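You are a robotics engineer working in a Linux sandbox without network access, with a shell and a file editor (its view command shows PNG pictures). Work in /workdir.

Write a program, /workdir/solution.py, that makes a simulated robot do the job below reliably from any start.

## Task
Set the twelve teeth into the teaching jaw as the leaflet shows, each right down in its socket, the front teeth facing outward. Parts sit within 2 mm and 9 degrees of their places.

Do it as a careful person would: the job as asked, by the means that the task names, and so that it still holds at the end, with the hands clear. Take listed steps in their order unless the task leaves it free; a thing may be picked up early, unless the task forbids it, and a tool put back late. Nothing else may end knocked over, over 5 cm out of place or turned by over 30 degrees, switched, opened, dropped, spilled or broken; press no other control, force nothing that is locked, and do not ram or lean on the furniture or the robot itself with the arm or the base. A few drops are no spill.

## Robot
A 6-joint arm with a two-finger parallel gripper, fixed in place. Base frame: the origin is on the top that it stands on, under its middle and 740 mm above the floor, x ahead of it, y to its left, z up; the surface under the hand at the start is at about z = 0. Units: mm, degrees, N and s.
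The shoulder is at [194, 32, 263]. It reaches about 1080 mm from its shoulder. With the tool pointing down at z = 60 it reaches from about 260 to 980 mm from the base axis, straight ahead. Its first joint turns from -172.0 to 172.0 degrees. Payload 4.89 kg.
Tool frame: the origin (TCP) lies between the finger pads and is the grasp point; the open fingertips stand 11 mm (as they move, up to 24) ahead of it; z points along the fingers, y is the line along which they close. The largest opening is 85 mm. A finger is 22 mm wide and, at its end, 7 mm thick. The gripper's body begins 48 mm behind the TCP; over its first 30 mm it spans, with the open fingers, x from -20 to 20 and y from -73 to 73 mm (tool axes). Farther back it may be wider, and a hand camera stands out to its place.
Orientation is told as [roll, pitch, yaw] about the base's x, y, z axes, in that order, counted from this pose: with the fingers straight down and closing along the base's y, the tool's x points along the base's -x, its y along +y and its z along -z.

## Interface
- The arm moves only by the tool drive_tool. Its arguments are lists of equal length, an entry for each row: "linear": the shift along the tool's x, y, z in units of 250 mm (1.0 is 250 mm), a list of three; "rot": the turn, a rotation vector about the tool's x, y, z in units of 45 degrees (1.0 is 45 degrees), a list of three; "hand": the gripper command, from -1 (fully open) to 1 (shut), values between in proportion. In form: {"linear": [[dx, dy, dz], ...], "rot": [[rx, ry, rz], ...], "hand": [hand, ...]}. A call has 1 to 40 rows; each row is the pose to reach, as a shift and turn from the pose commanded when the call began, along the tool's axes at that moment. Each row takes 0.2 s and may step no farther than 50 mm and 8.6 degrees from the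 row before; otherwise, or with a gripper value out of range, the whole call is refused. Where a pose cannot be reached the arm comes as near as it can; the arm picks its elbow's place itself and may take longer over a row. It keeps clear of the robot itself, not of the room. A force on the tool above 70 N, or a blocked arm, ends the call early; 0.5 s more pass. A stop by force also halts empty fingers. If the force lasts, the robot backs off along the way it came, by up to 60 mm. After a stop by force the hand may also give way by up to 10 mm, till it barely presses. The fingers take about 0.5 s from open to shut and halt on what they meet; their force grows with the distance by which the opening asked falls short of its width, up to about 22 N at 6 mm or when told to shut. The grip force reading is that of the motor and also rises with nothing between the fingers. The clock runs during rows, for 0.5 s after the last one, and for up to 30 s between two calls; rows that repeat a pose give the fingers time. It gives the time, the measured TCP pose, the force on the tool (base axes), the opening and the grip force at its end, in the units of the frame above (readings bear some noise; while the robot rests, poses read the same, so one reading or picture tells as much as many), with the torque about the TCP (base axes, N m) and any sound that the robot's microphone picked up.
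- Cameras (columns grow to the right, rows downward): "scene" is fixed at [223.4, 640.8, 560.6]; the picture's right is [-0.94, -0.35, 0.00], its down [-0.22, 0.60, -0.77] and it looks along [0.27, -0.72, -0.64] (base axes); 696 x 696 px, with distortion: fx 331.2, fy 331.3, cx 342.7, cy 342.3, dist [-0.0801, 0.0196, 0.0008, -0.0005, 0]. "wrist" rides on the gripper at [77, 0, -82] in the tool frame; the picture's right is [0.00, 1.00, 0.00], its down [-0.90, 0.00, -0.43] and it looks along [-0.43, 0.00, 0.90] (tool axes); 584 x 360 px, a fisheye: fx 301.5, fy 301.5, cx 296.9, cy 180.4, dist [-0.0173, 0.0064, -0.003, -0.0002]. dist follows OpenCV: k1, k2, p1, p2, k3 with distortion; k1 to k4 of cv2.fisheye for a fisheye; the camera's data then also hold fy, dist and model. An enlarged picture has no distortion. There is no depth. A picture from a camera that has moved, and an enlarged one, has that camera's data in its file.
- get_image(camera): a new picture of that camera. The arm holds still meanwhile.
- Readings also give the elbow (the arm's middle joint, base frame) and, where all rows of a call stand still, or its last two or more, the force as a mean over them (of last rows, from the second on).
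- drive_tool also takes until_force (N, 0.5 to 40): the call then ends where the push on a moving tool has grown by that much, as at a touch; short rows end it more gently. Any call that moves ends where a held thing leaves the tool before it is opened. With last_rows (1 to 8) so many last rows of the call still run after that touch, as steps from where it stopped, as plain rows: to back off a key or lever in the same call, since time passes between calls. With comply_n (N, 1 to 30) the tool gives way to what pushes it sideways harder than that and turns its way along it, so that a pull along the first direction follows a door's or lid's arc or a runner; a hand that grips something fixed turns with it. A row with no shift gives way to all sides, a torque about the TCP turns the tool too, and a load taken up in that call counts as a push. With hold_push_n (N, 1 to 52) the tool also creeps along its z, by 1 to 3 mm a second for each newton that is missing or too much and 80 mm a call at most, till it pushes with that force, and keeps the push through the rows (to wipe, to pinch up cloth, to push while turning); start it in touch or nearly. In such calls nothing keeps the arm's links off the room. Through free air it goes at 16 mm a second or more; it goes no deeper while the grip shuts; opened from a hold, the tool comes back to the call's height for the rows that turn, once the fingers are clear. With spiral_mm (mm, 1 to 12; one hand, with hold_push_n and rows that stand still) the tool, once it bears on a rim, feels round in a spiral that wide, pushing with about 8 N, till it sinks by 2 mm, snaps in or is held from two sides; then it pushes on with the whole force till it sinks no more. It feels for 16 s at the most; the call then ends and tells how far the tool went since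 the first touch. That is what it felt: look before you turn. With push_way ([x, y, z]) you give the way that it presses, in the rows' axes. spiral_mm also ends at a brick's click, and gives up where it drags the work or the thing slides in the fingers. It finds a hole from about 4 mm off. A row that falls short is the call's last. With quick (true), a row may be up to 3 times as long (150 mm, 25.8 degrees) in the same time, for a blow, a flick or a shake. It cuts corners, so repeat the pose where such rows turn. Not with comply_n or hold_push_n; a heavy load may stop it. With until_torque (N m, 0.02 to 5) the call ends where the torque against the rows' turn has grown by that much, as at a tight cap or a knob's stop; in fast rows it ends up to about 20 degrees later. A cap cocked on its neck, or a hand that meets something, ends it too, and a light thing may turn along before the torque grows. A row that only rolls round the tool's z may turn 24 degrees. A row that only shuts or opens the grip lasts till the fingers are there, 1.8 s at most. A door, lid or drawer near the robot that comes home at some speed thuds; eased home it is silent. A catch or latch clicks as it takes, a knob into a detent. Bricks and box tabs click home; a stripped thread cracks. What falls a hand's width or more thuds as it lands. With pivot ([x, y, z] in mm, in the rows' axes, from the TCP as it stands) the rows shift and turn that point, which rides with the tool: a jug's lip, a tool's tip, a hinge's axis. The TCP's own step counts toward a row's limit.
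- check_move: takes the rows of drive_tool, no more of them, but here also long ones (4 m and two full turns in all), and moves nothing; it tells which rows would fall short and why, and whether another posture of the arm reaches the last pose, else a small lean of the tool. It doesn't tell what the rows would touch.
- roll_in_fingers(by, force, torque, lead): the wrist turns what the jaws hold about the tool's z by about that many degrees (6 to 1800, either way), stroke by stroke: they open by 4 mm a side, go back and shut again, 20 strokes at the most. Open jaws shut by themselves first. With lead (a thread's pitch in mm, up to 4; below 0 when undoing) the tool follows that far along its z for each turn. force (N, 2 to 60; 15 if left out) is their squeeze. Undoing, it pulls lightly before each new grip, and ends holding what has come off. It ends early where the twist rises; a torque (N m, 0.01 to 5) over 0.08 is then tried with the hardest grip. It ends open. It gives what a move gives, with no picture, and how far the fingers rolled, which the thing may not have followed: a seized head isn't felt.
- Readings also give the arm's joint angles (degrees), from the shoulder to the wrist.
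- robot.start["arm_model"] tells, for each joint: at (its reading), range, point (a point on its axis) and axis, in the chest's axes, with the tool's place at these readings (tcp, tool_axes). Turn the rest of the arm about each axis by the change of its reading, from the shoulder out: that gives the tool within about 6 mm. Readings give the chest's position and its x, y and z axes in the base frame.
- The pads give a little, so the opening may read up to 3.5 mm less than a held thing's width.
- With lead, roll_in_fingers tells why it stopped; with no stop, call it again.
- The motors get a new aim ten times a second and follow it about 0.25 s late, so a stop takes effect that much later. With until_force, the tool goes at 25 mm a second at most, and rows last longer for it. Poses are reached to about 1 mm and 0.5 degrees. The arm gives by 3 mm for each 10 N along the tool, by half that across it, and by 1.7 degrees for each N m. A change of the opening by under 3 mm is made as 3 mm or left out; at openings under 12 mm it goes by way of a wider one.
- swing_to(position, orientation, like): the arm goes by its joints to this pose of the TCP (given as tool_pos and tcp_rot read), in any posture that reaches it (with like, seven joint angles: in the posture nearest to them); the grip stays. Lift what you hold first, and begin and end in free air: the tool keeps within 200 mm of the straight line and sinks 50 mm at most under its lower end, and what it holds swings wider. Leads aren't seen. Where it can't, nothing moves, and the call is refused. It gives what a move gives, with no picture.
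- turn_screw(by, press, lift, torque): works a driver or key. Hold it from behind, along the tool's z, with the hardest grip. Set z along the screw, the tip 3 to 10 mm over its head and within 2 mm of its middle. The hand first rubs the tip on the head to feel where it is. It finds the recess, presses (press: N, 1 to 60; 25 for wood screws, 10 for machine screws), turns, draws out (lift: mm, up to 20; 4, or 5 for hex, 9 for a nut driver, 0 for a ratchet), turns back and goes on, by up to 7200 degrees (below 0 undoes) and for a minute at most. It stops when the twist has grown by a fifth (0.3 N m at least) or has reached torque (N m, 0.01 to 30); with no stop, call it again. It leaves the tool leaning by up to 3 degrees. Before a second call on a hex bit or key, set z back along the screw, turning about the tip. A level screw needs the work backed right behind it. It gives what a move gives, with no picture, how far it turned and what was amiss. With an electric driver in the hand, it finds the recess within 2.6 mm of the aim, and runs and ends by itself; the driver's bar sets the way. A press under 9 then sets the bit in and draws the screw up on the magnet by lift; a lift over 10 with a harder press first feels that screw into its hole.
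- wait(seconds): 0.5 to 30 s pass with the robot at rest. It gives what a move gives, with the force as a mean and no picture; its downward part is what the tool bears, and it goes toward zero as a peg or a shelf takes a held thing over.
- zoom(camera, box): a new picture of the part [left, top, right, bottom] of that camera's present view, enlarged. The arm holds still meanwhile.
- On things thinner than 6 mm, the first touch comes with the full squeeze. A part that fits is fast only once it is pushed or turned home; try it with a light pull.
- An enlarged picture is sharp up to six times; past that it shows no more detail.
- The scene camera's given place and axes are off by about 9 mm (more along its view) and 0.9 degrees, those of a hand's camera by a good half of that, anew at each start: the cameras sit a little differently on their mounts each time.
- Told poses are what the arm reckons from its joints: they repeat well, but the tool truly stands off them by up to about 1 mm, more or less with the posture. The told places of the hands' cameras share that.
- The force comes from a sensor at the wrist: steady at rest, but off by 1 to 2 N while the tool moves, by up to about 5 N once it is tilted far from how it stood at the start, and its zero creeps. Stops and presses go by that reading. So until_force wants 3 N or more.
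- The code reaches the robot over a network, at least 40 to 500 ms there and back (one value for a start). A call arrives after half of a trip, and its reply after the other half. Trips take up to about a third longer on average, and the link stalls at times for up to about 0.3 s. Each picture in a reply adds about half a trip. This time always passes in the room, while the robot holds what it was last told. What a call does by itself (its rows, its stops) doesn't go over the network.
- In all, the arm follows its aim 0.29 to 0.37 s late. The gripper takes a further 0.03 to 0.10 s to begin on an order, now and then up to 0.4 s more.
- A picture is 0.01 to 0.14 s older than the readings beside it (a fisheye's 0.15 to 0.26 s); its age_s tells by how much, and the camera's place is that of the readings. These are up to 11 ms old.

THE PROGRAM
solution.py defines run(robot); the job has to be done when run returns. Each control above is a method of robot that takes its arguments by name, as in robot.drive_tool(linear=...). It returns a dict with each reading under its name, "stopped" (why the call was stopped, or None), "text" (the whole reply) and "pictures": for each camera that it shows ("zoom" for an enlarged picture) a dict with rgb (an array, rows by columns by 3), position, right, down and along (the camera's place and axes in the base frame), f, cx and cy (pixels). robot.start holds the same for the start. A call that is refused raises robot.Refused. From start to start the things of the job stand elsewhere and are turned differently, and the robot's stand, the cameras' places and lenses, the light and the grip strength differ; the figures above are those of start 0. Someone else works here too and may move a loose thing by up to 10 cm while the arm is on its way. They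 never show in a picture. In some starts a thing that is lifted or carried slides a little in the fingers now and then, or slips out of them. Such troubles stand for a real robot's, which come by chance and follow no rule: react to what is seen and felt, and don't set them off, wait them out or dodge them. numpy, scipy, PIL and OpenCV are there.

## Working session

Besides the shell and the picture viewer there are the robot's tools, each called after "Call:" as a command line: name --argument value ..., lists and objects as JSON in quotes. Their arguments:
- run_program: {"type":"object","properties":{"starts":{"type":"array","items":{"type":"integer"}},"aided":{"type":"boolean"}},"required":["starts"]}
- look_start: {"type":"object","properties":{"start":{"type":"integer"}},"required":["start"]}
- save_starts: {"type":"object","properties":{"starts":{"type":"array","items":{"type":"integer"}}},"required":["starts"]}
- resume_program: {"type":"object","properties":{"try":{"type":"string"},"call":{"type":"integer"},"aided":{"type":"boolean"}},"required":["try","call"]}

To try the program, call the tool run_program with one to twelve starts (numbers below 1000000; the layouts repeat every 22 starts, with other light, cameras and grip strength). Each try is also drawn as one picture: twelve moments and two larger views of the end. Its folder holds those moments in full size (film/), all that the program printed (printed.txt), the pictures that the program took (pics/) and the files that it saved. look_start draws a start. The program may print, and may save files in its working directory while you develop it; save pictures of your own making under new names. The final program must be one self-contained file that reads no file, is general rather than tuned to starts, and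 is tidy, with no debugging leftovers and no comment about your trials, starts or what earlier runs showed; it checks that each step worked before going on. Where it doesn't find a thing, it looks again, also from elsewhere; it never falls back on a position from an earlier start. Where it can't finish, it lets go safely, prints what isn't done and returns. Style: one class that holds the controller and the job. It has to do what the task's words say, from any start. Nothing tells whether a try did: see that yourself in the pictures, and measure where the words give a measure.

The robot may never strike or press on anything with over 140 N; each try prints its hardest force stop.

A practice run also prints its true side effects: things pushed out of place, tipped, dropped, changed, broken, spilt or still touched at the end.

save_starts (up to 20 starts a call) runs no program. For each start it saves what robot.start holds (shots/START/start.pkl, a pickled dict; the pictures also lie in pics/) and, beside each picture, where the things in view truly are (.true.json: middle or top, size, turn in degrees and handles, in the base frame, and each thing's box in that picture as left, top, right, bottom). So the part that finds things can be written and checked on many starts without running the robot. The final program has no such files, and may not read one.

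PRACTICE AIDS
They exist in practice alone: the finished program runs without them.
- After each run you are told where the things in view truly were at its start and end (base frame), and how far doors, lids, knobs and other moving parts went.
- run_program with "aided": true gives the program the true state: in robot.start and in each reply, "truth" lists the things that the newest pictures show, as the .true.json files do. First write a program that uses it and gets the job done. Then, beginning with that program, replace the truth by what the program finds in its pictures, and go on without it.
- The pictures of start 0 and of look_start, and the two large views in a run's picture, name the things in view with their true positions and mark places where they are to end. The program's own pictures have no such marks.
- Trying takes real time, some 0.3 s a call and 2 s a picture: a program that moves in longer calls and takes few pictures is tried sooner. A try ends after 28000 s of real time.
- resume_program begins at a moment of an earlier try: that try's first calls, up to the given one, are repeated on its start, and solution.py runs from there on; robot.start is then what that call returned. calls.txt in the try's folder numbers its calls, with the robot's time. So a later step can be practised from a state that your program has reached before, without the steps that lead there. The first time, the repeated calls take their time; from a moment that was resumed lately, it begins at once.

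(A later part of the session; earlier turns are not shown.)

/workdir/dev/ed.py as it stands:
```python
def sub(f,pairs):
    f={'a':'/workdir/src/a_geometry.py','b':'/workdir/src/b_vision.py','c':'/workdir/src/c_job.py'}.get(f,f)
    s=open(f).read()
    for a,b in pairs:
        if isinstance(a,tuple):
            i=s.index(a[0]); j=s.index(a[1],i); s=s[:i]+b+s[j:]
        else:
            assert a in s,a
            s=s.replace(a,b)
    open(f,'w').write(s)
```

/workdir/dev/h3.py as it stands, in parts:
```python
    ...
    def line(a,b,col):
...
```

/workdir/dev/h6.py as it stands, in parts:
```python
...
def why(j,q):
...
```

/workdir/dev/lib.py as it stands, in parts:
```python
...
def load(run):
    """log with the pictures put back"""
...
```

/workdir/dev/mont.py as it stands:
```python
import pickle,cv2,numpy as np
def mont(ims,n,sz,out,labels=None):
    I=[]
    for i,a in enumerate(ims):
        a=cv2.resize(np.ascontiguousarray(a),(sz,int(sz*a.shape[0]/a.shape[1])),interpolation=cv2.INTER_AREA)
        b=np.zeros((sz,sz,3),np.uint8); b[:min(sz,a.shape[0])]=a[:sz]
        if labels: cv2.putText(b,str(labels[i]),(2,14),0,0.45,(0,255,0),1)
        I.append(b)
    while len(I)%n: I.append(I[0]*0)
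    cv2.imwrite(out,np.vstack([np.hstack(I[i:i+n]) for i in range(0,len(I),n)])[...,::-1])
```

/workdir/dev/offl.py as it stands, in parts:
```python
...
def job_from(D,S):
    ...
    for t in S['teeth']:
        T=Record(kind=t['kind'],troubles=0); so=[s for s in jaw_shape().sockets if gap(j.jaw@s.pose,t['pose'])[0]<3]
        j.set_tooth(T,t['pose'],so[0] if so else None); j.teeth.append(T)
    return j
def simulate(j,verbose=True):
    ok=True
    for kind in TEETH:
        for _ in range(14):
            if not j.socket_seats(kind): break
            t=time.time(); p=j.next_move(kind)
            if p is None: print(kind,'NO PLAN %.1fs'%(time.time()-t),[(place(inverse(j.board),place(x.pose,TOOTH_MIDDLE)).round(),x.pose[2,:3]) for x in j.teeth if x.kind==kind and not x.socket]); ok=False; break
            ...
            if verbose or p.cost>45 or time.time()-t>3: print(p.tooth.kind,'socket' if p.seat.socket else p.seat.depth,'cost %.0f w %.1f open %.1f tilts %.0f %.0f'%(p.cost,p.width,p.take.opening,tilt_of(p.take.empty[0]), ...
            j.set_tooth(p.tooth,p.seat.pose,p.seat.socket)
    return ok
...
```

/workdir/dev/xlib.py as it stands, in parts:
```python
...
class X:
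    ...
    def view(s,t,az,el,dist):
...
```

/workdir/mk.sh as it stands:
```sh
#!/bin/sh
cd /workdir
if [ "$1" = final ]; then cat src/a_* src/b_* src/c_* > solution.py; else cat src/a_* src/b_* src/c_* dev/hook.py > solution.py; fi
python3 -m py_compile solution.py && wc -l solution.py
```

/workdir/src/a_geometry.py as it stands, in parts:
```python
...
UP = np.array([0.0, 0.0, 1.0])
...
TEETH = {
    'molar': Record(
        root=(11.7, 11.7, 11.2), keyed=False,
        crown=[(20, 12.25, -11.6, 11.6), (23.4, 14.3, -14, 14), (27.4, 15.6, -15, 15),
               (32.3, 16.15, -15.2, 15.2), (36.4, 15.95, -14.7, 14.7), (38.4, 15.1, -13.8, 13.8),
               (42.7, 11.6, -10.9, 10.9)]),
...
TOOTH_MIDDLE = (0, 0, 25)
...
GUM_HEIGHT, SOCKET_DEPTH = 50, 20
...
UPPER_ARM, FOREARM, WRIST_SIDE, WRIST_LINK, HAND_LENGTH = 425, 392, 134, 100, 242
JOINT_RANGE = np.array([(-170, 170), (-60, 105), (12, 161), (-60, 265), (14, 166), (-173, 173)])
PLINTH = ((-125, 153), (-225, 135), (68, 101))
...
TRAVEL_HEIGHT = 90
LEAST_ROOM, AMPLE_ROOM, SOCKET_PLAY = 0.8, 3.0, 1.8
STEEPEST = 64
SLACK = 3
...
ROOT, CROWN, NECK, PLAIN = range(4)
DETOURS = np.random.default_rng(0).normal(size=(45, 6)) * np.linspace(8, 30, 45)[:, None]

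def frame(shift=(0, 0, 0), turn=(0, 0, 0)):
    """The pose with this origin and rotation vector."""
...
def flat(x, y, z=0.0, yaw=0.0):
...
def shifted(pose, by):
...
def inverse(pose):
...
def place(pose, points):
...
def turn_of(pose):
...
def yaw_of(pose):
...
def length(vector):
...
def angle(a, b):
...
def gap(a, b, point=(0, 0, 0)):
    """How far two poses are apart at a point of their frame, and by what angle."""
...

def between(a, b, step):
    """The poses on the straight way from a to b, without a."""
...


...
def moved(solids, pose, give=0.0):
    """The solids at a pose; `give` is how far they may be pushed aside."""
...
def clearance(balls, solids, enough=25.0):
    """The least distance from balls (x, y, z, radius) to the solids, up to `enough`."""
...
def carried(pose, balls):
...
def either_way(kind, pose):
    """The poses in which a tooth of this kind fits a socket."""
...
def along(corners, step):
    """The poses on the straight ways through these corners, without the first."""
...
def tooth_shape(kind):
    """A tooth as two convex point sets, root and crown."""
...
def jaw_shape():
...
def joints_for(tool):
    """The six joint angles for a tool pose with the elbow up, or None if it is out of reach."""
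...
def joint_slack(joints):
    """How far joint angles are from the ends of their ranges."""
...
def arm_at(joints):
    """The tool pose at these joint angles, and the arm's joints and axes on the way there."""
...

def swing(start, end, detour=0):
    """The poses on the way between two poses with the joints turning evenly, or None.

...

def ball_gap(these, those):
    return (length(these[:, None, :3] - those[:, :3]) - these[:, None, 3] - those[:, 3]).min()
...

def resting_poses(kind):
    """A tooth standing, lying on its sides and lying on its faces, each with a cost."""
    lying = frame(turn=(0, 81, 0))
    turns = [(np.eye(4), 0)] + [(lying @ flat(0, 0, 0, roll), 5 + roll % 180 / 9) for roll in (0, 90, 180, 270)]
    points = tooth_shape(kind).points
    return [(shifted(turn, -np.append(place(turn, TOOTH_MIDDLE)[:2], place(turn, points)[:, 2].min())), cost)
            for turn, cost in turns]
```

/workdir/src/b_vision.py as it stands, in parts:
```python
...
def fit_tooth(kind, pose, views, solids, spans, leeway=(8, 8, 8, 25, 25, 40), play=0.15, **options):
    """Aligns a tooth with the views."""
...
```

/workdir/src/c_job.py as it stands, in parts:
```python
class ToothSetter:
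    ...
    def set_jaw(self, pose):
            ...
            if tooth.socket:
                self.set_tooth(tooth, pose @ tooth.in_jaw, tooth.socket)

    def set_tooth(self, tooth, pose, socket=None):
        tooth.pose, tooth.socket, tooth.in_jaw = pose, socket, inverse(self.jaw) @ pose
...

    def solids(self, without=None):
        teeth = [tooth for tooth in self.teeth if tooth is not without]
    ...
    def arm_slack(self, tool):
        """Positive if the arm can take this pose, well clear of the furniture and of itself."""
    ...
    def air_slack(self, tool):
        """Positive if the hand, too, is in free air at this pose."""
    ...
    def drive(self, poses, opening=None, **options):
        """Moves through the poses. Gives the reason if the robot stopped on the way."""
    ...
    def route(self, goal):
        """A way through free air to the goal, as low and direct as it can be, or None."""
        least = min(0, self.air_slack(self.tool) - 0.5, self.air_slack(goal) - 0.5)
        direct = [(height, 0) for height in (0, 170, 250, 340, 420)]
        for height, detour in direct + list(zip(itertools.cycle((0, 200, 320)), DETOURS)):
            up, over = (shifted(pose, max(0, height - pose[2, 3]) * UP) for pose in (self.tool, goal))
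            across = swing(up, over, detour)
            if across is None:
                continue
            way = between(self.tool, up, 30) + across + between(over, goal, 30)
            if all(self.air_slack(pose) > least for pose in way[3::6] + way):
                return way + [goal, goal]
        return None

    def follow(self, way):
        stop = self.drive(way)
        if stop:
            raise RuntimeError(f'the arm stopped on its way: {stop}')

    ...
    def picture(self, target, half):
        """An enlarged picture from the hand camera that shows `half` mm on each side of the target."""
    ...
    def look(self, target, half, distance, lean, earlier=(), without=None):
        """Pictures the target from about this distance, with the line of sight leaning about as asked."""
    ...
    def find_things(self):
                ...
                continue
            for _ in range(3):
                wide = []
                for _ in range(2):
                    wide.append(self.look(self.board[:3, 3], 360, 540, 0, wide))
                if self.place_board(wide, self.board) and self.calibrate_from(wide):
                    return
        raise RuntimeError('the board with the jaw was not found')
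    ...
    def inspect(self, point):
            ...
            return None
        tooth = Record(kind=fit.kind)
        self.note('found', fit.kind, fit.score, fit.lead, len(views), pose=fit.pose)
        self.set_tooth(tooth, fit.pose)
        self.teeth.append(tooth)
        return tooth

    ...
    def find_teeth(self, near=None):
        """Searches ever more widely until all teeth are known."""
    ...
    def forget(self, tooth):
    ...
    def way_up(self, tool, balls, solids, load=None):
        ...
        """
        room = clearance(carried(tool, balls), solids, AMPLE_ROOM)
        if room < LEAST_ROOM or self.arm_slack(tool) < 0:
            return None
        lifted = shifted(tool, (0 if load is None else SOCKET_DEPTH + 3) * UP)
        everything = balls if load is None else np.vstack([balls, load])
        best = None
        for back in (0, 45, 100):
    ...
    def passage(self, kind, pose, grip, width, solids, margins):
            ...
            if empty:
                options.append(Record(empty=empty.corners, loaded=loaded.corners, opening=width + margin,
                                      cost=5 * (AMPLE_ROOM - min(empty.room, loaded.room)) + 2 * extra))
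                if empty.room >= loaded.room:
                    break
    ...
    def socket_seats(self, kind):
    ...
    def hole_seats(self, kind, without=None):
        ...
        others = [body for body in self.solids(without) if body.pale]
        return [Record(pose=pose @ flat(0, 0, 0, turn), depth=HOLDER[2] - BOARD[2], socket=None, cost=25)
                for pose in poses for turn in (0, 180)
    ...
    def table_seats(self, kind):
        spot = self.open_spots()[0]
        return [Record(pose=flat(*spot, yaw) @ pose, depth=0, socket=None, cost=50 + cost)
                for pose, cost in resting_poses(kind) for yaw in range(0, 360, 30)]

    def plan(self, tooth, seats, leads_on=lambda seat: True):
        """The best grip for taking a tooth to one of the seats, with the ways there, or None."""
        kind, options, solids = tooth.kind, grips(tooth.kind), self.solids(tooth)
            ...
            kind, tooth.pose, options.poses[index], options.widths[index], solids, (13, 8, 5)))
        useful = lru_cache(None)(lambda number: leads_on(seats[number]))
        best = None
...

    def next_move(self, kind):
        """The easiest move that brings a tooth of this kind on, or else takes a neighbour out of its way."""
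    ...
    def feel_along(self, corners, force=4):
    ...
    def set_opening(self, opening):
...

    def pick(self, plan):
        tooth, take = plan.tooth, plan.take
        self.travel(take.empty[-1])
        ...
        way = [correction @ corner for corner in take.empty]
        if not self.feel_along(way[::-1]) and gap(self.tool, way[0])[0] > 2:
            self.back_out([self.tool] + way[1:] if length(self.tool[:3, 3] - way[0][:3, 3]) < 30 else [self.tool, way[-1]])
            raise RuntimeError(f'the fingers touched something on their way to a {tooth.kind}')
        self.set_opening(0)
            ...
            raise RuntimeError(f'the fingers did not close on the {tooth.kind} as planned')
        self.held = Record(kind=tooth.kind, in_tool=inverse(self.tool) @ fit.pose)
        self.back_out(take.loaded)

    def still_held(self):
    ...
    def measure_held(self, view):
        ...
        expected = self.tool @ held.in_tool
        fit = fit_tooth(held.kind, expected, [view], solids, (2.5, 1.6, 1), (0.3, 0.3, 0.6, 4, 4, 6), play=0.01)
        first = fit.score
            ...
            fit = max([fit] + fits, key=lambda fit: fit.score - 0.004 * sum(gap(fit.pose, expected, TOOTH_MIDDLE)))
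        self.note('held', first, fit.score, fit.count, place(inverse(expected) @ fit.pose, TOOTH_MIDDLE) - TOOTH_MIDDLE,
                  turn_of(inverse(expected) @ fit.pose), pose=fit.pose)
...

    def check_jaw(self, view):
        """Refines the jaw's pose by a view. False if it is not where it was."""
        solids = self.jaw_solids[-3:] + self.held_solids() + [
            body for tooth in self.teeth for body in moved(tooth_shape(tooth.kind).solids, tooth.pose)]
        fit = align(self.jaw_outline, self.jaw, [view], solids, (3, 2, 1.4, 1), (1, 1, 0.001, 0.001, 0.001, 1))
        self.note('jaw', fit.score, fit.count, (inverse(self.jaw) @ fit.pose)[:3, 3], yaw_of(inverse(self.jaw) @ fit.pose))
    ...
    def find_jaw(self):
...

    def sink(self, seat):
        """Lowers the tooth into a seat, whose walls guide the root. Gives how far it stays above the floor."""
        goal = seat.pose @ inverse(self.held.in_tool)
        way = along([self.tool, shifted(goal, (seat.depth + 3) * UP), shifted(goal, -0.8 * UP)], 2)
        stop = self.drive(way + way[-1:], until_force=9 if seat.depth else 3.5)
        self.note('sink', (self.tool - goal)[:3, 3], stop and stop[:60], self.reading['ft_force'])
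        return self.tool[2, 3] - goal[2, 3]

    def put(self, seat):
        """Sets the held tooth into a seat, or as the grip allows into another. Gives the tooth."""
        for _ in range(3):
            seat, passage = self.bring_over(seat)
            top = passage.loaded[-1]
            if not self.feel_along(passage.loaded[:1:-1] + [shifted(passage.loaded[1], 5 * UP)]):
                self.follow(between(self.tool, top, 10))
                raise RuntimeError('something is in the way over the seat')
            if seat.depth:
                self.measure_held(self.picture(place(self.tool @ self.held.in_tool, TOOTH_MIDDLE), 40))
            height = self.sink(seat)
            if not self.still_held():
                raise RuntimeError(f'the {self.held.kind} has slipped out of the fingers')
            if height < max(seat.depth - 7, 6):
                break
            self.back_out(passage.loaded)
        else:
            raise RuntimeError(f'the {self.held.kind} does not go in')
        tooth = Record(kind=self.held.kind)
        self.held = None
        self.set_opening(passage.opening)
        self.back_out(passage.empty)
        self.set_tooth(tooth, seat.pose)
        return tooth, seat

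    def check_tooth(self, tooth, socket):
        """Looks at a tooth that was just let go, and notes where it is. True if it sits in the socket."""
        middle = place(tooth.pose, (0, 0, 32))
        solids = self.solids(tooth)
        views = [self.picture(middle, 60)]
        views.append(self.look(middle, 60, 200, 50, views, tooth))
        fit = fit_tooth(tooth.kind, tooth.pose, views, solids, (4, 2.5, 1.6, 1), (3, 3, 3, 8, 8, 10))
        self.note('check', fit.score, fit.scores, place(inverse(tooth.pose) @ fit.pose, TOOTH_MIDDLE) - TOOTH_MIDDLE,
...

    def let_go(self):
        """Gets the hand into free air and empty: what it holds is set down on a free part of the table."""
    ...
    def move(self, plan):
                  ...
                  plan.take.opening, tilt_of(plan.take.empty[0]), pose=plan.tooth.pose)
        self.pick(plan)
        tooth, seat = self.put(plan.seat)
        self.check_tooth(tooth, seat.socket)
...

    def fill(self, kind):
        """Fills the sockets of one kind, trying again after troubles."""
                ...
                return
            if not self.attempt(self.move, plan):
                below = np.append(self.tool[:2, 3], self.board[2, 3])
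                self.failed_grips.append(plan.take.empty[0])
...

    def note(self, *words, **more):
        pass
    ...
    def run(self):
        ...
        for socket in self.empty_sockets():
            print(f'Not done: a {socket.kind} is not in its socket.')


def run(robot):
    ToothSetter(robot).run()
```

View /workdir/m1.png

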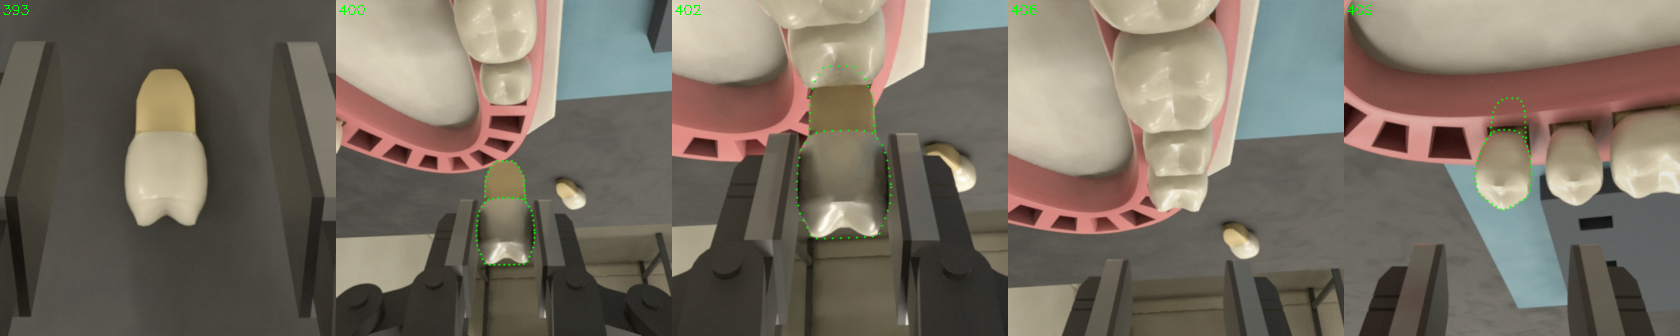

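```bash
cd /workdir
python3 - <<'E'
exec(open('dev/ed.py').read())
sub('a',[(('def swing(start, end, detour=0):','def ball_gap'),'''def joint_steps(first, last):
    return list(np.linspace(first, last, int(abs(last - first).max() / 5) + 2)[1:])


def swing(start, end, straight=False):
    """The poses on the way between two poses with the joints turning evenly, or None.

    On a straight way the tool turns likewise, but its origin keeps to the line.
    """
    first, last = joints_for(start), joints_for(end)
    if first is None or last is None:
        return None
    corners = np.array([arm_at(joints).tool for joints in joint_steps(first, last)])
    if straight:
        corners[:, :3, 3] = np.linspace(start[:3, 3], end[:3, 3], len(corners) + 1)[1:]
    return along([start, *corners], 42)


def detour(start, end, free):
    """A winding way through free poses, grown from both ends towards scattered postures, or None."""
    first, last = joints_for(start), joints_for(end)
    if first is None or last is None:
        return None
    trees = [[first]], [[last]]
    for aim in (first + last) / 2 + SCATTER:
        for tree in trees:
            path = min(tree, key=lambda path: length(path[-1] - aim))
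            tree.append(path + list(itertools.takewhile(
                lambda joints: joint_slack(joints) > 0 and free(arm_at(joints).tool), joint_steps(path[-1], aim))))
        there, back = (tree[-1] for tree in trees)
        if np.allclose(there[-1], back[-1]):
            return along([arm_at(joints).tool for joints in there + back[-2::-1]], 42)
    return None


'''),
("DETOURS = np.random.default_rng(0).normal(size=(45, 6)) * np.linspace(8, 30, 45)[:, None]","SCATTER = np.random.default_rng(0).normal(size=(150, 6)) * np.linspace(10, 45, 150)[:, None]"),
("LEAST_ROOM, AMPLE_ROOM, SOCKET_PLAY = 0.8, 3.0, 1.8","LEAST_ROOM, TIGHT_ROOM, AMPLE_ROOM, SOCKET_PLAY = 0.1, 1.0, 3.0, 1.8\nSTAGE_COST = 12\nTOLERANCE, WELL_SEATED, IN_SOCKET = (1.9, 8.5), (1.25, 5.5), (6, 18)"),
("(-173, 173)","(-172, 172)"),("[(-170, 170)","[(-167, 167)"),
(('def resting_poses(kind):','    points = tooth_shape(kind).points\n    return [(shifted(turn'),'''def resting_poses(kind):
    """A tooth standing, lying on its sides and lying on its faces, each with the least cost of going on."""
    lying = frame(turn=(0, 81, 0))
    turns = [(np.eye(4), 10)] + [(lying @ flat(0, 0, 0, roll), 45 + roll % 180 / 5) for roll in (0, 90, 180, 270)]
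'''),
("place(turn, points)[:, 2].min())), cost)","place(turn, points)[:, 2].min() - 0.7)), cost)"),
('def between(a, b, step):','''def within(a, b, limits):
    """Whether two poses of a tooth differ by less than a distance and an angle."""
    return all(np.less(gap(a, b, TOOTH_MIDDLE), limits))


def between(a, b, step):'''),
])
sub('c',[
(("        least = min(0, self.air_slack(self.tool) - 0.5, self.air_slack(goal) - 0.5)","    def follow(self"),'''        least = min(0, self.air_slack(self.tool) - 0.5, self.air_slack(goal) - 0.5)

        def free(pose):
            return self.air_slack(pose) > least

        for height, straight in itertools.product((0, 140, 180, 250, 340), (True, False)):
            up, over = (shifted(pose, max(0, height - pose[2, 3]) * UP) for pose in (self.tool, goal))
            across = swing(up, over, straight)
            way = across and between(self.tool, up, 30) + across + between(over, goal, 30)
            if way and all(map(free, way[3::6] + way)):
                break
        else:
            way = detour(self.tool, goal, free)
        return way and way + [goal, goal]

'''),
('''        room = clearance(carried(tool, balls), solids, AMPLE_ROOM)
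        if room < LEAST_ROOM or self.arm_slack(tool) < 0:
            return None
''','''        room = clearance(carried(tool, balls), solids, AMPLE_ROOM)
        if room >= LEAST_ROOM:
            room = min(room, (self.arm_slack(tool) + SLACK) / 2)
        if room < LEAST_ROOM:
            return None
'''),
('''                options.append(Record(empty=empty.corners, loaded=loaded.corners, opening=width + margin,
                                      cost=5 * (AMPLE_ROOM - min(empty.room, loaded.room)) + 2 * extra))
''','''                room = min(empty.room, loaded.room)
                options.append(Record(empty=empty.corners, loaded=loaded.corners, opening=width + margin,
                                      cost=5 * (AMPLE_ROOM - room) + 50 * max(0, TIGHT_ROOM - room) + 2 * extra))
'''),
("socket=None, cost=25)","socket=None, cost=STAGE_COST + 10)"),
("socket=None, cost=50 + cost)","socket=None, cost=STAGE_COST + cost)"),
("    def plan(self, tooth, seats, leads_on=lambda seat: True):\n        \"\"\"The best grip for taking a tooth to one of the seats, with the ways there, or None.\"\"\"",
 "    def plan(self, tooth, seats, stages=None, limit=math.inf):\n        \"\"\"The best grip for taking a tooth to one of the seats, with the ways there, or None.\n\n        With stages, only seats count from which so many more moves lead to a socket.\n        \"\"\""),
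(("        useful = lru_cache","    def next_move"),'''        onward = lru_cache(None)(lambda number: self.cost_from(kind, seats[number], stages))
        best = None
        for cost, index, number in sorted(pairs):
            if cost > limit - 2:
                break
            grip, width, seat = options.poses[index], options.widths[index], seats[number]
            if joint_slack(joints_for(seat.pose @ grip)) < 2 * SLACK or not take(index):
                continue
            cost += take(index).cost
            leave = cost < limit - 2 and self.passage(kind, seat.pose, grip, width, solids, (6,))
            if leave and cost + leave.cost < limit:
                cost += leave.cost + onward(number) - seat.cost
                if cost < limit:
                    best, limit = Record(tooth=tooth, width=width, take=take(index), seat=seat, cost=cost), cost
        return best

    def cost_from(self, kind, seat, stages):
        if seat.socket or stages is None:
            return seat.cost
        plan = self.plan_stage(Record(kind=kind, pose=seat.pose), stages)
        return STAGE_COST + plan.cost if plan else math.inf

    def plan_stage(self, tooth, stages):
        """The first of at most so many moves that bring a tooth to its socket."""
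        seats = self.socket_seats(tooth.kind) + (self.hole_seats(tooth.kind, tooth) if stages > 1 else [])
        plan = self.plan(tooth, seats, stages - 1)
        if stages > 2 and (plan is None or plan.cost > 100):
            limit = plan.cost - STAGE_COST if plan else math.inf
            return self.plan(tooth, self.table_seats(tooth.kind), stages - 1, limit) or plan
        return plan

'''),
("    def pick(self, plan):\n","    def grip(self, plan):\n"),
("        if not self.feel_along(way[::-1]) and gap(self.tool, way[0])[0] > 2:\n","        self.feel_along(way[::-1])\n        if gap(self.tool, way[0])[0] > 2.2:\n"),
("in_tool=inverse(self.tool) @ fit.pose)\n        self.back_out(take.loaded)\n","in_tool=inverse(self.tool) @ fit.pose)\n"),
(("        fit = fit_tooth(held.kind, expected, [view], solids, (2.5","        self.note('held'"),'''        fit = fit_tooth(held.kind, expected, [view], solids, (1.8, 1.3, 1), (0.15, 0.15, 0.15, 0.5, 0.5, 0.5), play=0.01)
        first = fit.score
        pads = self.tool @ frame((0, 0, 17))
        starts = [shifted(pads @ frame(turn=(0, swung, 0)) @ inverse(pads) @ expected @ flat(0, 0, 0, rolled), -slid * UP)
                  for swung in (0, -15, 15, -35, 35) for rolled in (0, -25, 25) for slid in (0, 4, 8)]
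        slid = max((fit_tooth(held.kind, start, [view], solids, (4, 2.5, 1.6, 1), (0.4, 0.4, 0.8, 4, 4, 5), play=0.01)
                    for start in starts[:None if fit.score < 0.55 else 2]),
                   key=lambda fit: fit.score - 0.004 * sum(gap(fit.pose, expected, TOOTH_MIDDLE)))
        self.note('slid', slid.score, gap(slid.pose, expected, TOOTH_MIDDLE), expected=expected)
        if slid.score > fit.score + 0.12:
            fit = slid
'''),
("    def check_jaw(self, view):\n        \"\"\"Refines the jaw's pose by a view.","    def check_jaw(self, *views):\n        \"\"\"Refines the jaw's pose by views."),
("self.jaw, [view], solids, (3, 2, 1.4, 1), (1, 1, 0.001, 0.001, 0.001, 1))","self.jaw, views, solids, (3, 2, 1.4, 1), (0.5, 0.5, 0.001, 0.001, 0.001, 0.3))"),
(("    def sink(self","    def let_go"),'''    def sink(self, seat):
        """Lowers the tooth into a seat, whose walls guide the root. Gives how far it stays above the floor."""
        goal = seat.pose @ inverse(self.held.in_tool)
        above = np.clip(self.tool[2, 3] - goal[2, 3], 1, seat.depth + 3)
        way = along([self.tool, shifted(goal, above * UP), shifted(goal, (-0.8 if seat.depth else -1.5) * UP)], 2)
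        stop = self.drive(way + way[-1:], until_force=9 if seat.depth else 3.5)
        self.note('sink', (self.tool - goal)[:3, 3], stop and stop[:30], self.reading['ft_force'])
        return self.tool[2, 3] - goal[2, 3]

    def put(self, seat):
        """Lowers the held tooth into a seat, or as the grip allows into another. Gives the seat and the ways to it."""
        for _ in range(3):
            seat, passage = self.bring_over(seat)
            top = passage.loaded[-1]
            if not self.feel_along(passage.loaded[:1:-1] + [shifted(passage.loaded[1], 5 * UP)]):
                self.follow(between(self.tool, top, 10))
                continue
            if seat.depth:
                self.measure_held(self.picture(place(self.tool @ self.held.in_tool, TOOTH_MIDDLE), 40))
            if self.sink(seat) < max(seat.depth - 7, 6) or not self.still_held():
                return seat, passage
            self.back_out(passage.loaded)
        raise RuntimeError(f'the {self.held.kind} does not go in')

    def check_tooth(self, tooth, views):
        """Notes where the views show a tooth, which keeps its socket only if it is in it."""
        fit = fit_tooth(tooth.kind, tooth.pose, views, self.solids(tooth), (4, 2.5, 1.6, 1), (1, 1, 1, 2, 2, 3))
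        self.note('check', fit.score, fit.scores, place(inverse(self.home(tooth) if tooth.socket else tooth.pose) @ fit.pose, TOOTH_MIDDLE) - TOOTH_MIDDLE,
                  turn_of(inverse(self.home(tooth) if tooth.socket else tooth.pose) @ fit.pose), pose=fit.pose, kind=tooth.kind)
        if fit.score < 0.4:
            self.forget(tooth)
            raise RuntimeError(f'a {tooth.kind} is not where it was let go')
        stays = tooth.socket and within(fit.pose, self.home(tooth), IN_SOCKET)
        self.set_tooth(tooth, fit.pose, tooth.socket if stays else None)

    def home(self, tooth):
        """The right pose for a tooth in its socket."""
        return min(either_way(tooth.kind, self.jaw @ tooth.socket.pose), key=lambda pose: gap(pose, tooth.pose)[1])

'''),
(("        self.pick(plan)\n","    def fill"),'''        tooth, seat, passage = plan.tooth, plan.seat, plan.take
        self.grip(plan)
        if within(tooth.pose, seat.pose, IN_SOCKET):
            self.sink(seat)
        else:
            self.back_out(passage.loaded)
            seat, passage = self.put(seat)
        self.held = None
        self.set_opening(passage.opening)
        self.back_out(passage.empty)
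        middle = place(seat.pose, (0, 0, 32))
        views = [self.picture(middle, 60)]
        views.append(self.look(middle, 60, 200, 50, views))
        self.set_tooth(tooth, seat.pose, seat.socket)
        self.teeth.append(tooth)
        if seat.socket:
            self.check_jaw(*views)
        self.check_tooth(tooth, views)
        return True

    def carry_out(self, plan):
        """Makes a move; after trouble it frees the hand and finds the teeth again."""
        if not self.attempt(self.move, plan):
            below = np.append(self.tool[:2, 3], self.board[2, 3])
            self.failed_grips.append(plan.take.empty[0])
            self.forget(plan.tooth)
            self.let_go()
            self.find_teeth(below)

    def straighten(self):
        """Sets teeth right that lean or stand high in their sockets."""
        for tooth in [tooth for tooth in self.teeth if tooth.socket]:
            while (tooth.socket and tooth.straightened < 3 and any(tooth is other for other in self.teeth) and
                   not within(tooth.pose, self.home(tooth), WELL_SEATED)):
                tooth.straightened += 1
                plan = self.plan(tooth, [Record(pose=self.home(tooth), depth=SOCKET_DEPTH, socket=tooth.socket, cost=0)])
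                if plan:
                    self.carry_out(plan)

    def review(self):
        """Measures all teeth in the jaw anew, and straightens them where needed."""
        views = []
        for lean in (15, 42, 42, 42):
            views.append(self.look(place(self.jaw, (0, -15, 12)), 105, 260, lean, views))
        if not self.check_jaw(*views):
            self.find_jaw()
            return False
        for tooth in [tooth for tooth in self.teeth if tooth.socket]:
            self.attempt(self.check_tooth, tooth, views)
        self.straighten()
        self.find_teeth(self.jaw[:3, 3])
        return True

'''),
(("            if not self.attempt(self.move, plan):\n                below","    def note"),'''            self.carry_out(plan)
            self.straighten()

'''),
("tooth = Record(kind=fit.kind)","tooth = Record(kind=fit.kind, straightened=0)"),
("        for kind in TEETH:\n            self.fill(kind)\n        self.look(self.jaw[:3, 3], 110, 330, 15)\n",
 "        for _ in range(3):\n            for kind in TEETH:\n                self.fill(kind)\n            if self.review() and not self.empty_sockets():\n                return\n"),
("            print(f'Not done: a {socket.kind} is not in its socket.')\n","            print(f'Not done: a {socket.kind} is not in its socket.')\n        for tooth in self.teeth:\n            if tooth.socket and not within(tooth.pose, self.home(tooth), TOLERANCE):\n                print(f'Not done: a {tooth.kind} does not sit right in its socket.')\n"),
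])
E
./mk.sh && time python3 dev/offl.py 017_start3 && python3 dev/offl.py 014_start3 012_start3
```

```text
1705 solution.py
== 017_start3
molar socket cost 12 w 30.4 open 43.4 tilts 1 0 y [-0.  1.  0.] tip [-0.    0.   24.41] 1.2s
molar 0 cost 161 w 42.7 open 55.7 tilts 56 31 y [0. 0. 1.] tip [-3.6  -0.23 21.35] 3.1s
molar socket cost 45 w 30.4 open 43.4 tilts 61 20 y [-0. -1. -0.] tip [-1.54  0.   27.19] 0.2s
premolar socket cost 10 w 23.2 open 36.2 tilts 0 0 y [-0.  1. -0.] tip [-0.    0.   23.29] 1.3s
premolar socket cost 10 w 23.2 open 36.2 tilts 0 0 y [0. 1. 0.] tip [-0.   -0.   23.29] 0.5s
premolar socket cost 32 w 23.2 open 36.2 tilts 10 10 y [ 0.  1. -0.] tip [-5.68  0.   24.68] 1.0s
premolar socket cost 136 w 23.2 open 28.2 tilts 31 50 y [-0.  1. -0.] tip [ 1.01 -0.   29.32] 16.9s
canine 0 cost 117 w 21.1 open 34.1 tilts 7 1 y [ 0.  1. -0.] tip [ 4.44  0.12 26.86] 20.8s
canine 16 cost 75 w 21.1 open 34.1 tilts 61 20 y [0. 1. 0.] tip [-3.67  0.12 23.1 ] 1.7s
canine socket cost 16 w 21.1 open 34.1 tilts 0 0 y [0. 1. 0.] tip [-0.    0.12 23.12] 0.5s
canine socket cost 16 w 21.1 open 34.1 tilts 0 0 y [0. 1. 0.] tip [-0.    0.12 23.12] 0.5s
incisor socket cost 20 w 17.1 open 30.1 tilts 0 0 y [-0.  1.  0.] tip [-0.    0.04 22.11] 0.8s
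incisor socket cost 21 w 17.1 open 30.1 tilts 0 0 y [-0.  1.  0.] tip [-2.    0.04 22.11] 0.2s
incisor socket cost 23 w 17.1 open 30.1 tilts 0 0 y [0. 1. 0.] tip [-0.    0.04 22.11] 0.4s
incisor socket cost 23 w 17.1 open 30.1 tilts 0 0 y [-0.  1.  0.] tip [-0.    0.04 22.11] 0.3s
== 014_start3
molar 0 cost 170 w 42.7 open 55.7 tilts 46 51 y [ 0. -0.  1.] tip [-5.51 -1.9  21.35] 14.7s
molar 16 cost 71 w 32.3 open 45.3 tilts 61 20 y [-1.  0.  0.] tip [ 0.    1.37 23.44] 2.1s
premolar 16 cost 106 w 23.2 open 31.2 tilts 40 40 y [-0. -1.  0.] tip [ 3.43  0.   25.99] 2.9s
canine 0 cost 116 w 21.1 open 34.1 tilts 7 1 y [-0.  1.  0.] tip [ 4.44  0.12 26.86] 19.7s
canine 16 cost 75 w 21.1 open 34.1 tilts 61 20 y [0. 1. 0.] tip [-3.67  0.12 23.1 ] 1.5s
== 012_start3
molar 0 cost 179 w 42.7 open 55.7 tilts 48 51 y [-0. -0.  1.] tip [ 6.8   3.43 21.35] 14.0s
molar 16 cost 71 w 32.3 open 45.3 tilts 61 20 y [ 1. -0.  0.] tip [-0.   -1.37 23.44] 2.2s
premolar 16 cost 107 w 23.2 open 31.2 tilts 40 40 y [ 0. -1. -0.] tip [ 3.43  0.   25.99] 16.4s
canine 0 cost 112 w 21.1 open 34.1 tilts 6 1 y [0. 1. 0.] tip [ 4.44  0.12 26.86] 20.6s
canine 16 cost 75 w 21.1 open 34.1 tilts 61 20 y [0. 1. 0.] tip [-3.67  0.12 23.1 ] 1.6s
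real	0m50.128s
user	0m50.149s
sys	0m0.140s
```

```bash
cd /workdir && python3 - <<'E'
exec(open('dev/ed.py').read())
sub('c',[("50 * max(0, TIGHT_ROOM","90 * max(0, TIGHT_ROOM"),
("self.set_tooth(tooth, pose @ tooth.in_jaw, tooth.socket)","self.set_tooth(tooth, pose @ tooth.in_jaw)"),
(("    def set_tooth(self","    def solids("),'''    def set_tooth(self, tooth, pose):
        """Notes a tooth's pose and, if it is the right way round in a socket of its kind, its home there."""
        tooth.pose, tooth.in_jaw = pose, inverse(self.jaw) @ pose
        tooth.socket, tooth.home = next((
            (socket, home) for socket in jaw_shape().sockets if socket.kind == tooth.kind
            for home in either_way(tooth.kind, self.jaw @ socket.pose) if within(pose, home, IN_SOCKET)), (None, None))
        tooth.solids = moved(tooth_shape(tooth.kind).solids, pose, SOCKET_PLAY if tooth.socket else 0)

'''),
(("        stays = tooth.socket and","    def let_go"),"        self.set_tooth(tooth, fit.pose)\n\n"),
("Notes where the views show a tooth, which keeps its socket only if it is in it.","Notes where the views show a tooth."),
("self.home(tooth)","tooth.home"),
("self.set_tooth(tooth, seat.pose, seat.socket)","self.set_tooth(tooth, seat.pose)"),
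])
sub('dev/offl.py',[("j.set_tooth(T,t['pose'],so[0] if so else None)","j.set_tooth(T,t['pose'])"),("j.set_tooth(p.tooth,p.seat.pose,p.seat.socket)","j.set_tooth(p.tooth,p.seat.pose)"),("troubles=0","straightened=0")])
E
./mk.sh
```

```text
1704 solution.py
```

Call:
run_program --starts '[6,12,17]' --aided true

```text
start 6: the program ran to its end; ended at 1562 s after 627 calls; force stops 0; side effects: none; picture: runs/018_start6/film.png
truly, at the start (base frame, mm): teaching jaw middle [146.0, -569.0, 43.0], turned 2.0 degrees; model incisor middle [140.0, -361.0, 36.0], turned -156.0 degrees; model incisor middle [365.0, -543.0, 24.0], turned 7.0 degrees; model incisor middle [412.0, -255.0, 6.0], turned 121.0 degrees; model incisor middle [120.0, -323.0, 36.0], turned 162.0 degrees; model canine middle [378.0, -833.0, 39.0], turned -41.0 degrees; model canine middle [358.0, -495.0, 18.0], turned -178.0 degrees; model premolar middle [388.0, -354.0, 22.0], turned -13.0 degrees; model premolar middle [244.0, -222.0, 8.0], turned 28.0 degrees; model premolar middle [159.0, -712.0, 34.0], turned 71.0 degrees; model premolar middle [347.0, -745.0, 34.0], turned 70.0 degrees; model molar middle [374.0, -228.0, 14.0], turned -178.0 degrees; model molar middle [461.0, -653.0, 14.0], turned 66.0 degrees; tooth board middle [247.0, -568.0, 14.0], turned -85.0 degrees; leaflet middle [536.0, -412.0, 133.0], turned -83.0 degrees
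truly, at the end (base frame, mm): teaching jaw middle [146.0, -570.0, 43.0], turned 2.0 degrees; model incisor middle [120.0, -625.0, 54.0], turned -41.0 degrees; model incisor middle [138.0, -634.0, 54.0], turned -12.0 degrees; model incisor middle [158.0, -633.0, 54.0], turned 15.0 degrees; model canine middle [187.0, -606.0, 57.0], turned 61.0 degrees; model canine middle [108.0, -608.0, 57.0], turned -57.0 degrees; model premolar middle [204.0, -564.0, 52.0], turned 72.0 degrees; model premolar middle [244.0, -222.0, 8.0], turned 28.0 degrees; model premolar middle [197.0, -585.0, 52.0], turned -112.0 degrees; model premolar middle [87.0, -567.0, 52.0], turned -69.0 degrees; model molar middle [77.0, -540.0, 52.0], turned -72.0 degrees; model molar middle [212.0, -535.0, 52.0], turned 76.0 degrees; tooth board middle [247.0, -568.0, 14.0], turned -85.0 degrees; leaflet middle [536.0, -412.0, 133.0], turned -83.0 degrees
Not done: a premolar is not in its socket.
Not done: a incisor is not in its socket.
cpu 60 seated 10

start 12: the program ran to its end; ended at 1289 s after 475 calls; force stops 0; side effects: none; picture: runs/018_start12/film.png
truly, at the start (base frame, mm): teaching jaw middle [275.0, 541.0, 43.0], turned 85.0 degrees; model incisor middle [335.0, 221.0, 36.0], turned -174.0 degrees; model incisor middle [127.0, 284.0, 24.0], turned 86.0 degrees; model incisor middle [351.0, 256.0, 36.0], turned -18.0 degrees; model incisor middle [167.0, 399.0, 36.0], turned 60.0 degrees; model canine middle [163.0, 739.0, 13.0], turned 63.0 degrees; model canine middle [104.0, 591.0, 27.0], turned -171.0 degrees; model premolar middle [176.0, 843.0, 23.0], turned -11.0 degrees; model premolar middle [94.0, 231.0, 10.0], turned -89.0 degrees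; model premolar middle [378.0, 838.0, 35.0], turned -106.0 degrees; model premolar middle [108.0, 681.0, 23.0], turned -3.0 degrees; model molar middle [377.0, 295.0, 22.0], turned -177.0 degrees; model molar middle [369.0, 779.0, 34.0], turned 169.0 degrees; tooth board middle [272.0, 542.0, 14.0], turned 85.0 degrees; leaflet middle [-39.0, 526.0, 133.0], turned 87.0 degrees
truly, at the end (base frame, mm): teaching jaw middle [275.0, 541.0, 43.0], turned 85.0 degrees; model incisor middle [339.0, 545.0, 54.0], turned 99.0 degrees; model incisor middle [331.0, 563.0, 54.0], turned 128.0 degrees; model incisor middle [337.0, 526.0, 54.0], turned 74.0 degrees; model incisor middle [327.0, 510.0, 54.0], turned 42.0 degrees; model canine middle [309.0, 499.0, 57.0], turned 27.0 degrees; model canine middle [316.0, 577.0, 57.0], turned 144.0 degrees; model premolar middle [276.0, 600.0, 53.0], turned 155.0 degrees; model premolar middle [288.0, 490.0, 53.0], turned -161.0 degrees; model premolar middle [265.0, 483.0, 53.0], turned 14.0 degrees; model premolar middle [297.0, 589.0, 53.0], turned -29.0 degrees; model molar middle [249.0, 612.0, 52.0], turned 158.0 degrees; model molar middle [236.0, 477.0, 52.0], turned 10.0 degrees; tooth board middle [272.0, 542.0, 14.0], turned 85.0 degrees; leaflet middle [-39.0, 526.0, 133.0], turned 87.0 degrees
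cpu 140 seated 12

start 17: the program ran to its end; ended at 1369 s after 467 calls; force stops 0; side effects: none; picture: runs/018_start17/film.png
truly, at the start (base frame, mm): teaching jaw middle [462.0, -459.0, 43.0], turned 118.0 degrees; model incisor middle [602.0, -689.0, 8.0], turned -57.0 degrees; model incisor middle [359.0, -720.0, 36.0], turned 97.0 degrees; model incisor middle [341.0, -622.0, 36.0], turned 50.0 degrees; model incisor middle [436.0, -802.0, 24.0], turned 101.0 degrees; model canine middle [208.0, -124.0, 27.0], turned -20.0 degrees; model canine middle [275.0, -368.0, 39.0], turned -73.0 degrees; model premolar middle [266.0, -201.0, 35.0], turned 54.0 degrees; model premolar middle [505.0, -804.0, 8.0], turned -106.0 degrees; model premolar middle [258.0, -389.0, 10.0], turned 45.0 degrees; model premolar middle [252.0, -252.0, 35.0], turned 106.0 degrees; model molar middle [545.0, -635.0, 34.0], turned 2.0 degrees; model molar middle [450.0, -182.0, 34.0], turned 89.0 degrees; leaflet middle [139.0, -471.0, 133.0], turned 104.0 degrees
truly, at the end (base frame, mm): teaching jaw middle [462.0, -459.0, 43.0], turned 118.0 degrees; model incisor middle [523.0, -437.0, 54.0], turned 106.0 degrees; model incisor middle [513.0, -421.0, 54.0], turned 132.0 degrees; model incisor middle [497.0, -410.0, 54.0], turned 162.0 degrees; model incisor middle [522.0, -457.0, 54.0], turned 75.0 degrees; model canine middle [514.0, -476.0, 57.0], turned 60.0 degrees; model canine middle [476.0, -407.0, 57.0], turned 176.0 degrees; model premolar middle [430.0, -409.0, 53.0], turned 9.0 degrees; model premolar middle [453.0, -407.0, 53.0], turned -177.0 degrees; model premolar middle [501.0, -495.0, 53.0], turned 53.0 degrees; model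 premolar middle [485.0, -513.0, 53.0], turned -132.0 degrees; model molar middle [465.0, -534.0, 52.0], turned 44.0 degrees; model molar middle [401.0, -415.0, 52.0], turned -168.0 degrees; tooth board middle [407.0, -462.0, 14.0], turned 104.0 degrees; leaflet middle [139.0, -471.0, 133.0], turned 104.0 degrees
Trouble: the fingers touched something on their way to a canine.
cpu 59 seated 12
```

```bash
df -h /workdir | tail -1; du -sh /workdir/runs/017_start3
```

```text
/dev/vda        252G  2.0G   80G   3% /
80M	/workdir/runs/017_start3
```

```bash
cd /workdir && ls runs/018_start6; grep -l "truly" runs/018_start6/*.txt; cat > dev/sum.py <<'E'
exec(open('/workdir/dev/lib.py').read())
H={'molar':43,'premolar':45,'canine':53,'incisor':48}
for d in sorted(sum((glob.glob('/workdir/runs/'+a+'*' if '_' not in a else '/workdir/runs/'+a) for a in sys.argv[1:]),[])):
    D=pickle.load(open(d+'/log.pkl','rb')); S=D['state']; N=D['notes']
    print('==',d.split('/')[-1],'calls',len(D['log']),'found',sum(n['w'][0]=='found' for n in N),'plans',' '.join('%s%s%.0f'%(n['w'][1][0],{'socket':'',16:'H',0:'T'}[n['w'][3]],n['w'][2]) for n in N if n['w'][0]=='plan'))
    for n in N:
        w=n['w']; k=w[0]
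        bad=(k in('print','crash') or k=='found' and (w[2]<.58 or w[3]<.1) or k=='hover' and (w[2]<.55 or w[3]>1.2 or w[4]>4) or k=='grip' and (abs(w[1]-w[2])>1.2 or length(w[4])>8)
             or k=='held' and (w[1]<.5 or w[1]!=w[2]) or k=='jaw' and (w[1]<.55 or length(w[3])>1) or k=='hole' and (w[1]<.5 or length(w[3])>1.5) or k=='sink' and w[1][2]>2
             or k=='check' and (w[1]<.58 or length(w[3])>1.25 or length(w[4])>5.5))
        if bad: print('  ',n['call'],n['text'][:140] if k!='crash' else n['text'][-600:])
    if S['jaw'] is None: continue
    offs=[gap(t['pose'],t['home'],TOOTH_MIDDLE) for t in S['teeth'] if t.get('home') is not None]
    txt='   own: %d seated, worst %.1f mm %.1f deg'%(len(offs),*np.max(offs+[(0,0)],0))
    T={}
    for n,k,o in D['log'][-12:]:
        for t in o.get('truth') or []: T[(t['name'],tuple(t['centre']))]=t
    if T:
        e=[]
        for s in jaw_shape().sockets:
            P=S['jaw']@s.pose; c=place(P,(0,0,H[s.kind]/2)); c[2]+=50-S['jaw'][2,3]
            t=min(T.values(),key=lambda t:length(t['centre']-c)); e.append((length(t['centre']-c),t['tilt'],abs((t['yaw']-yaw_of(P)+90)%(360 if TEETH[s.kind].keyed else 180)-90)))
        txt+='; truth worst %.1f mm tilt %d yaw %.0f'%tuple(np.max(e,0))+' jaw z %.1f'%S['jaw'][2,3]
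    print(txt)
E
python3 dev/sum.py 018; grep found runs/018_start6/notes.txt | head -14 | tr '\n' ';'
```

```text
calls.txt
film
film.png
log.pkl
notes.txt
pics
printed.txt
solution.py
== 018_start12 calls 476 found 12 plans m12 m12 p10 p10 pT139 p10 pH74 p10 c16 cT223 cH80 c16 i20 i21 iH57 i23 i23
   173 held 0.46 0.77 117.00 (0.52 -0.77 0.68) (1.15 -2.59 4.75)
   329 held 0.53 0.66 56.00 (-0.37 0.25 -0.49) (-0.68 -0.90 1.13)
   365 held 0.32 0.76 93.00 (0.45 0.22 2.01) (-1.30 -0.76 6.05)
   384 held 0.57 0.79 79.00 (0.24 1.04 -0.74) (-1.67 0.12 -1.09)
   401 held 0.59 0.80 82.00 (0.34 0.05 1.10) (-0.12 -0.14 -0.23)
   own: 12 seated, worst 0.6 mm 1.9 deg; truth worst 1.2 mm tilt 0 yaw 2 jaw z 50.0
== 018_start17 calls 468 found 13 plans m12 m12 p11 p10 pT266 pT90 pH79 p56 p10 c51 c22 c61 i74 i36 i22 i31
   211 held 0.65 0.80 93.00 (-0.09 -1.00 -0.07) (1.11 0.41 0.01)
   241 check 0.71 (0.72 0.70) (-0.50 1.32 0.29) (-2.25 -0.82 -3.14)
   260 check 0.73 (0.68 0.78) (-1.19 0.08 -0.88) (1.21 0.95 2.63)
   327 PRINT Trouble: the fingers touched something on their way to a canine.
   393 held 0.61 0.75 83.00 (0.28 0.27 -1.16) (0.33 0.65 0.60)
   own: 12 seated, worst 0.7 mm 2.4 deg; truth worst 1.3 mm tilt 0 yaw 2 jaw z 50.3
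== 018_start6 calls 628 found 29 plans mT74 m59 m44 p10 p10 p10 c16 c53 i20 i20 i22
   56 found molar 0.65 0.09 3
   212 held 0.51 0.75 92.00 (-0.17 0.59 -1.07) (-0.21 0.40 0.17)
   259 jaw 0.54 217.00 (-0.25 -0.01 0.00) 0.26
   397 grip 17.30 17.10 (0.22 0.17) (1.00 2.50 7.60)
   423 sink (-0.06 -0.38 9.47) stopped in row 13: the force o (0.90 0.60 -0.50)
   627 PRINT Not done: a premolar is not in its socket.
   627 PRINT Not done: a incisor is not in its socket.
   own: 10 seated, worst 1.1 mm 2.6 deg; truth worst 23.2 mm tilt 0 yaw 30 jaw z 49.8
49 found incisor 0.82 0.45 3;56 found molar 0.65 0.09 3;64 found canine 0.74 0.25 3;73 found incisor 0.83 0.33 3;81 found incisor 0.64 0.20 3;89 found canine 0.81 0.36 3;97 found premolar 0.66 0.24 3;105 found incisor 0.70 0.25 3;113 found premolar 0.75 0.38 3;121 found molar 0.66 0.12 3;129 found premolar 0.74 0.39 3;137 found premolar 0.70 0.36 3;281 found incisor 0.77 0.41 3;289 found canine 0.75 0.22 3;
```

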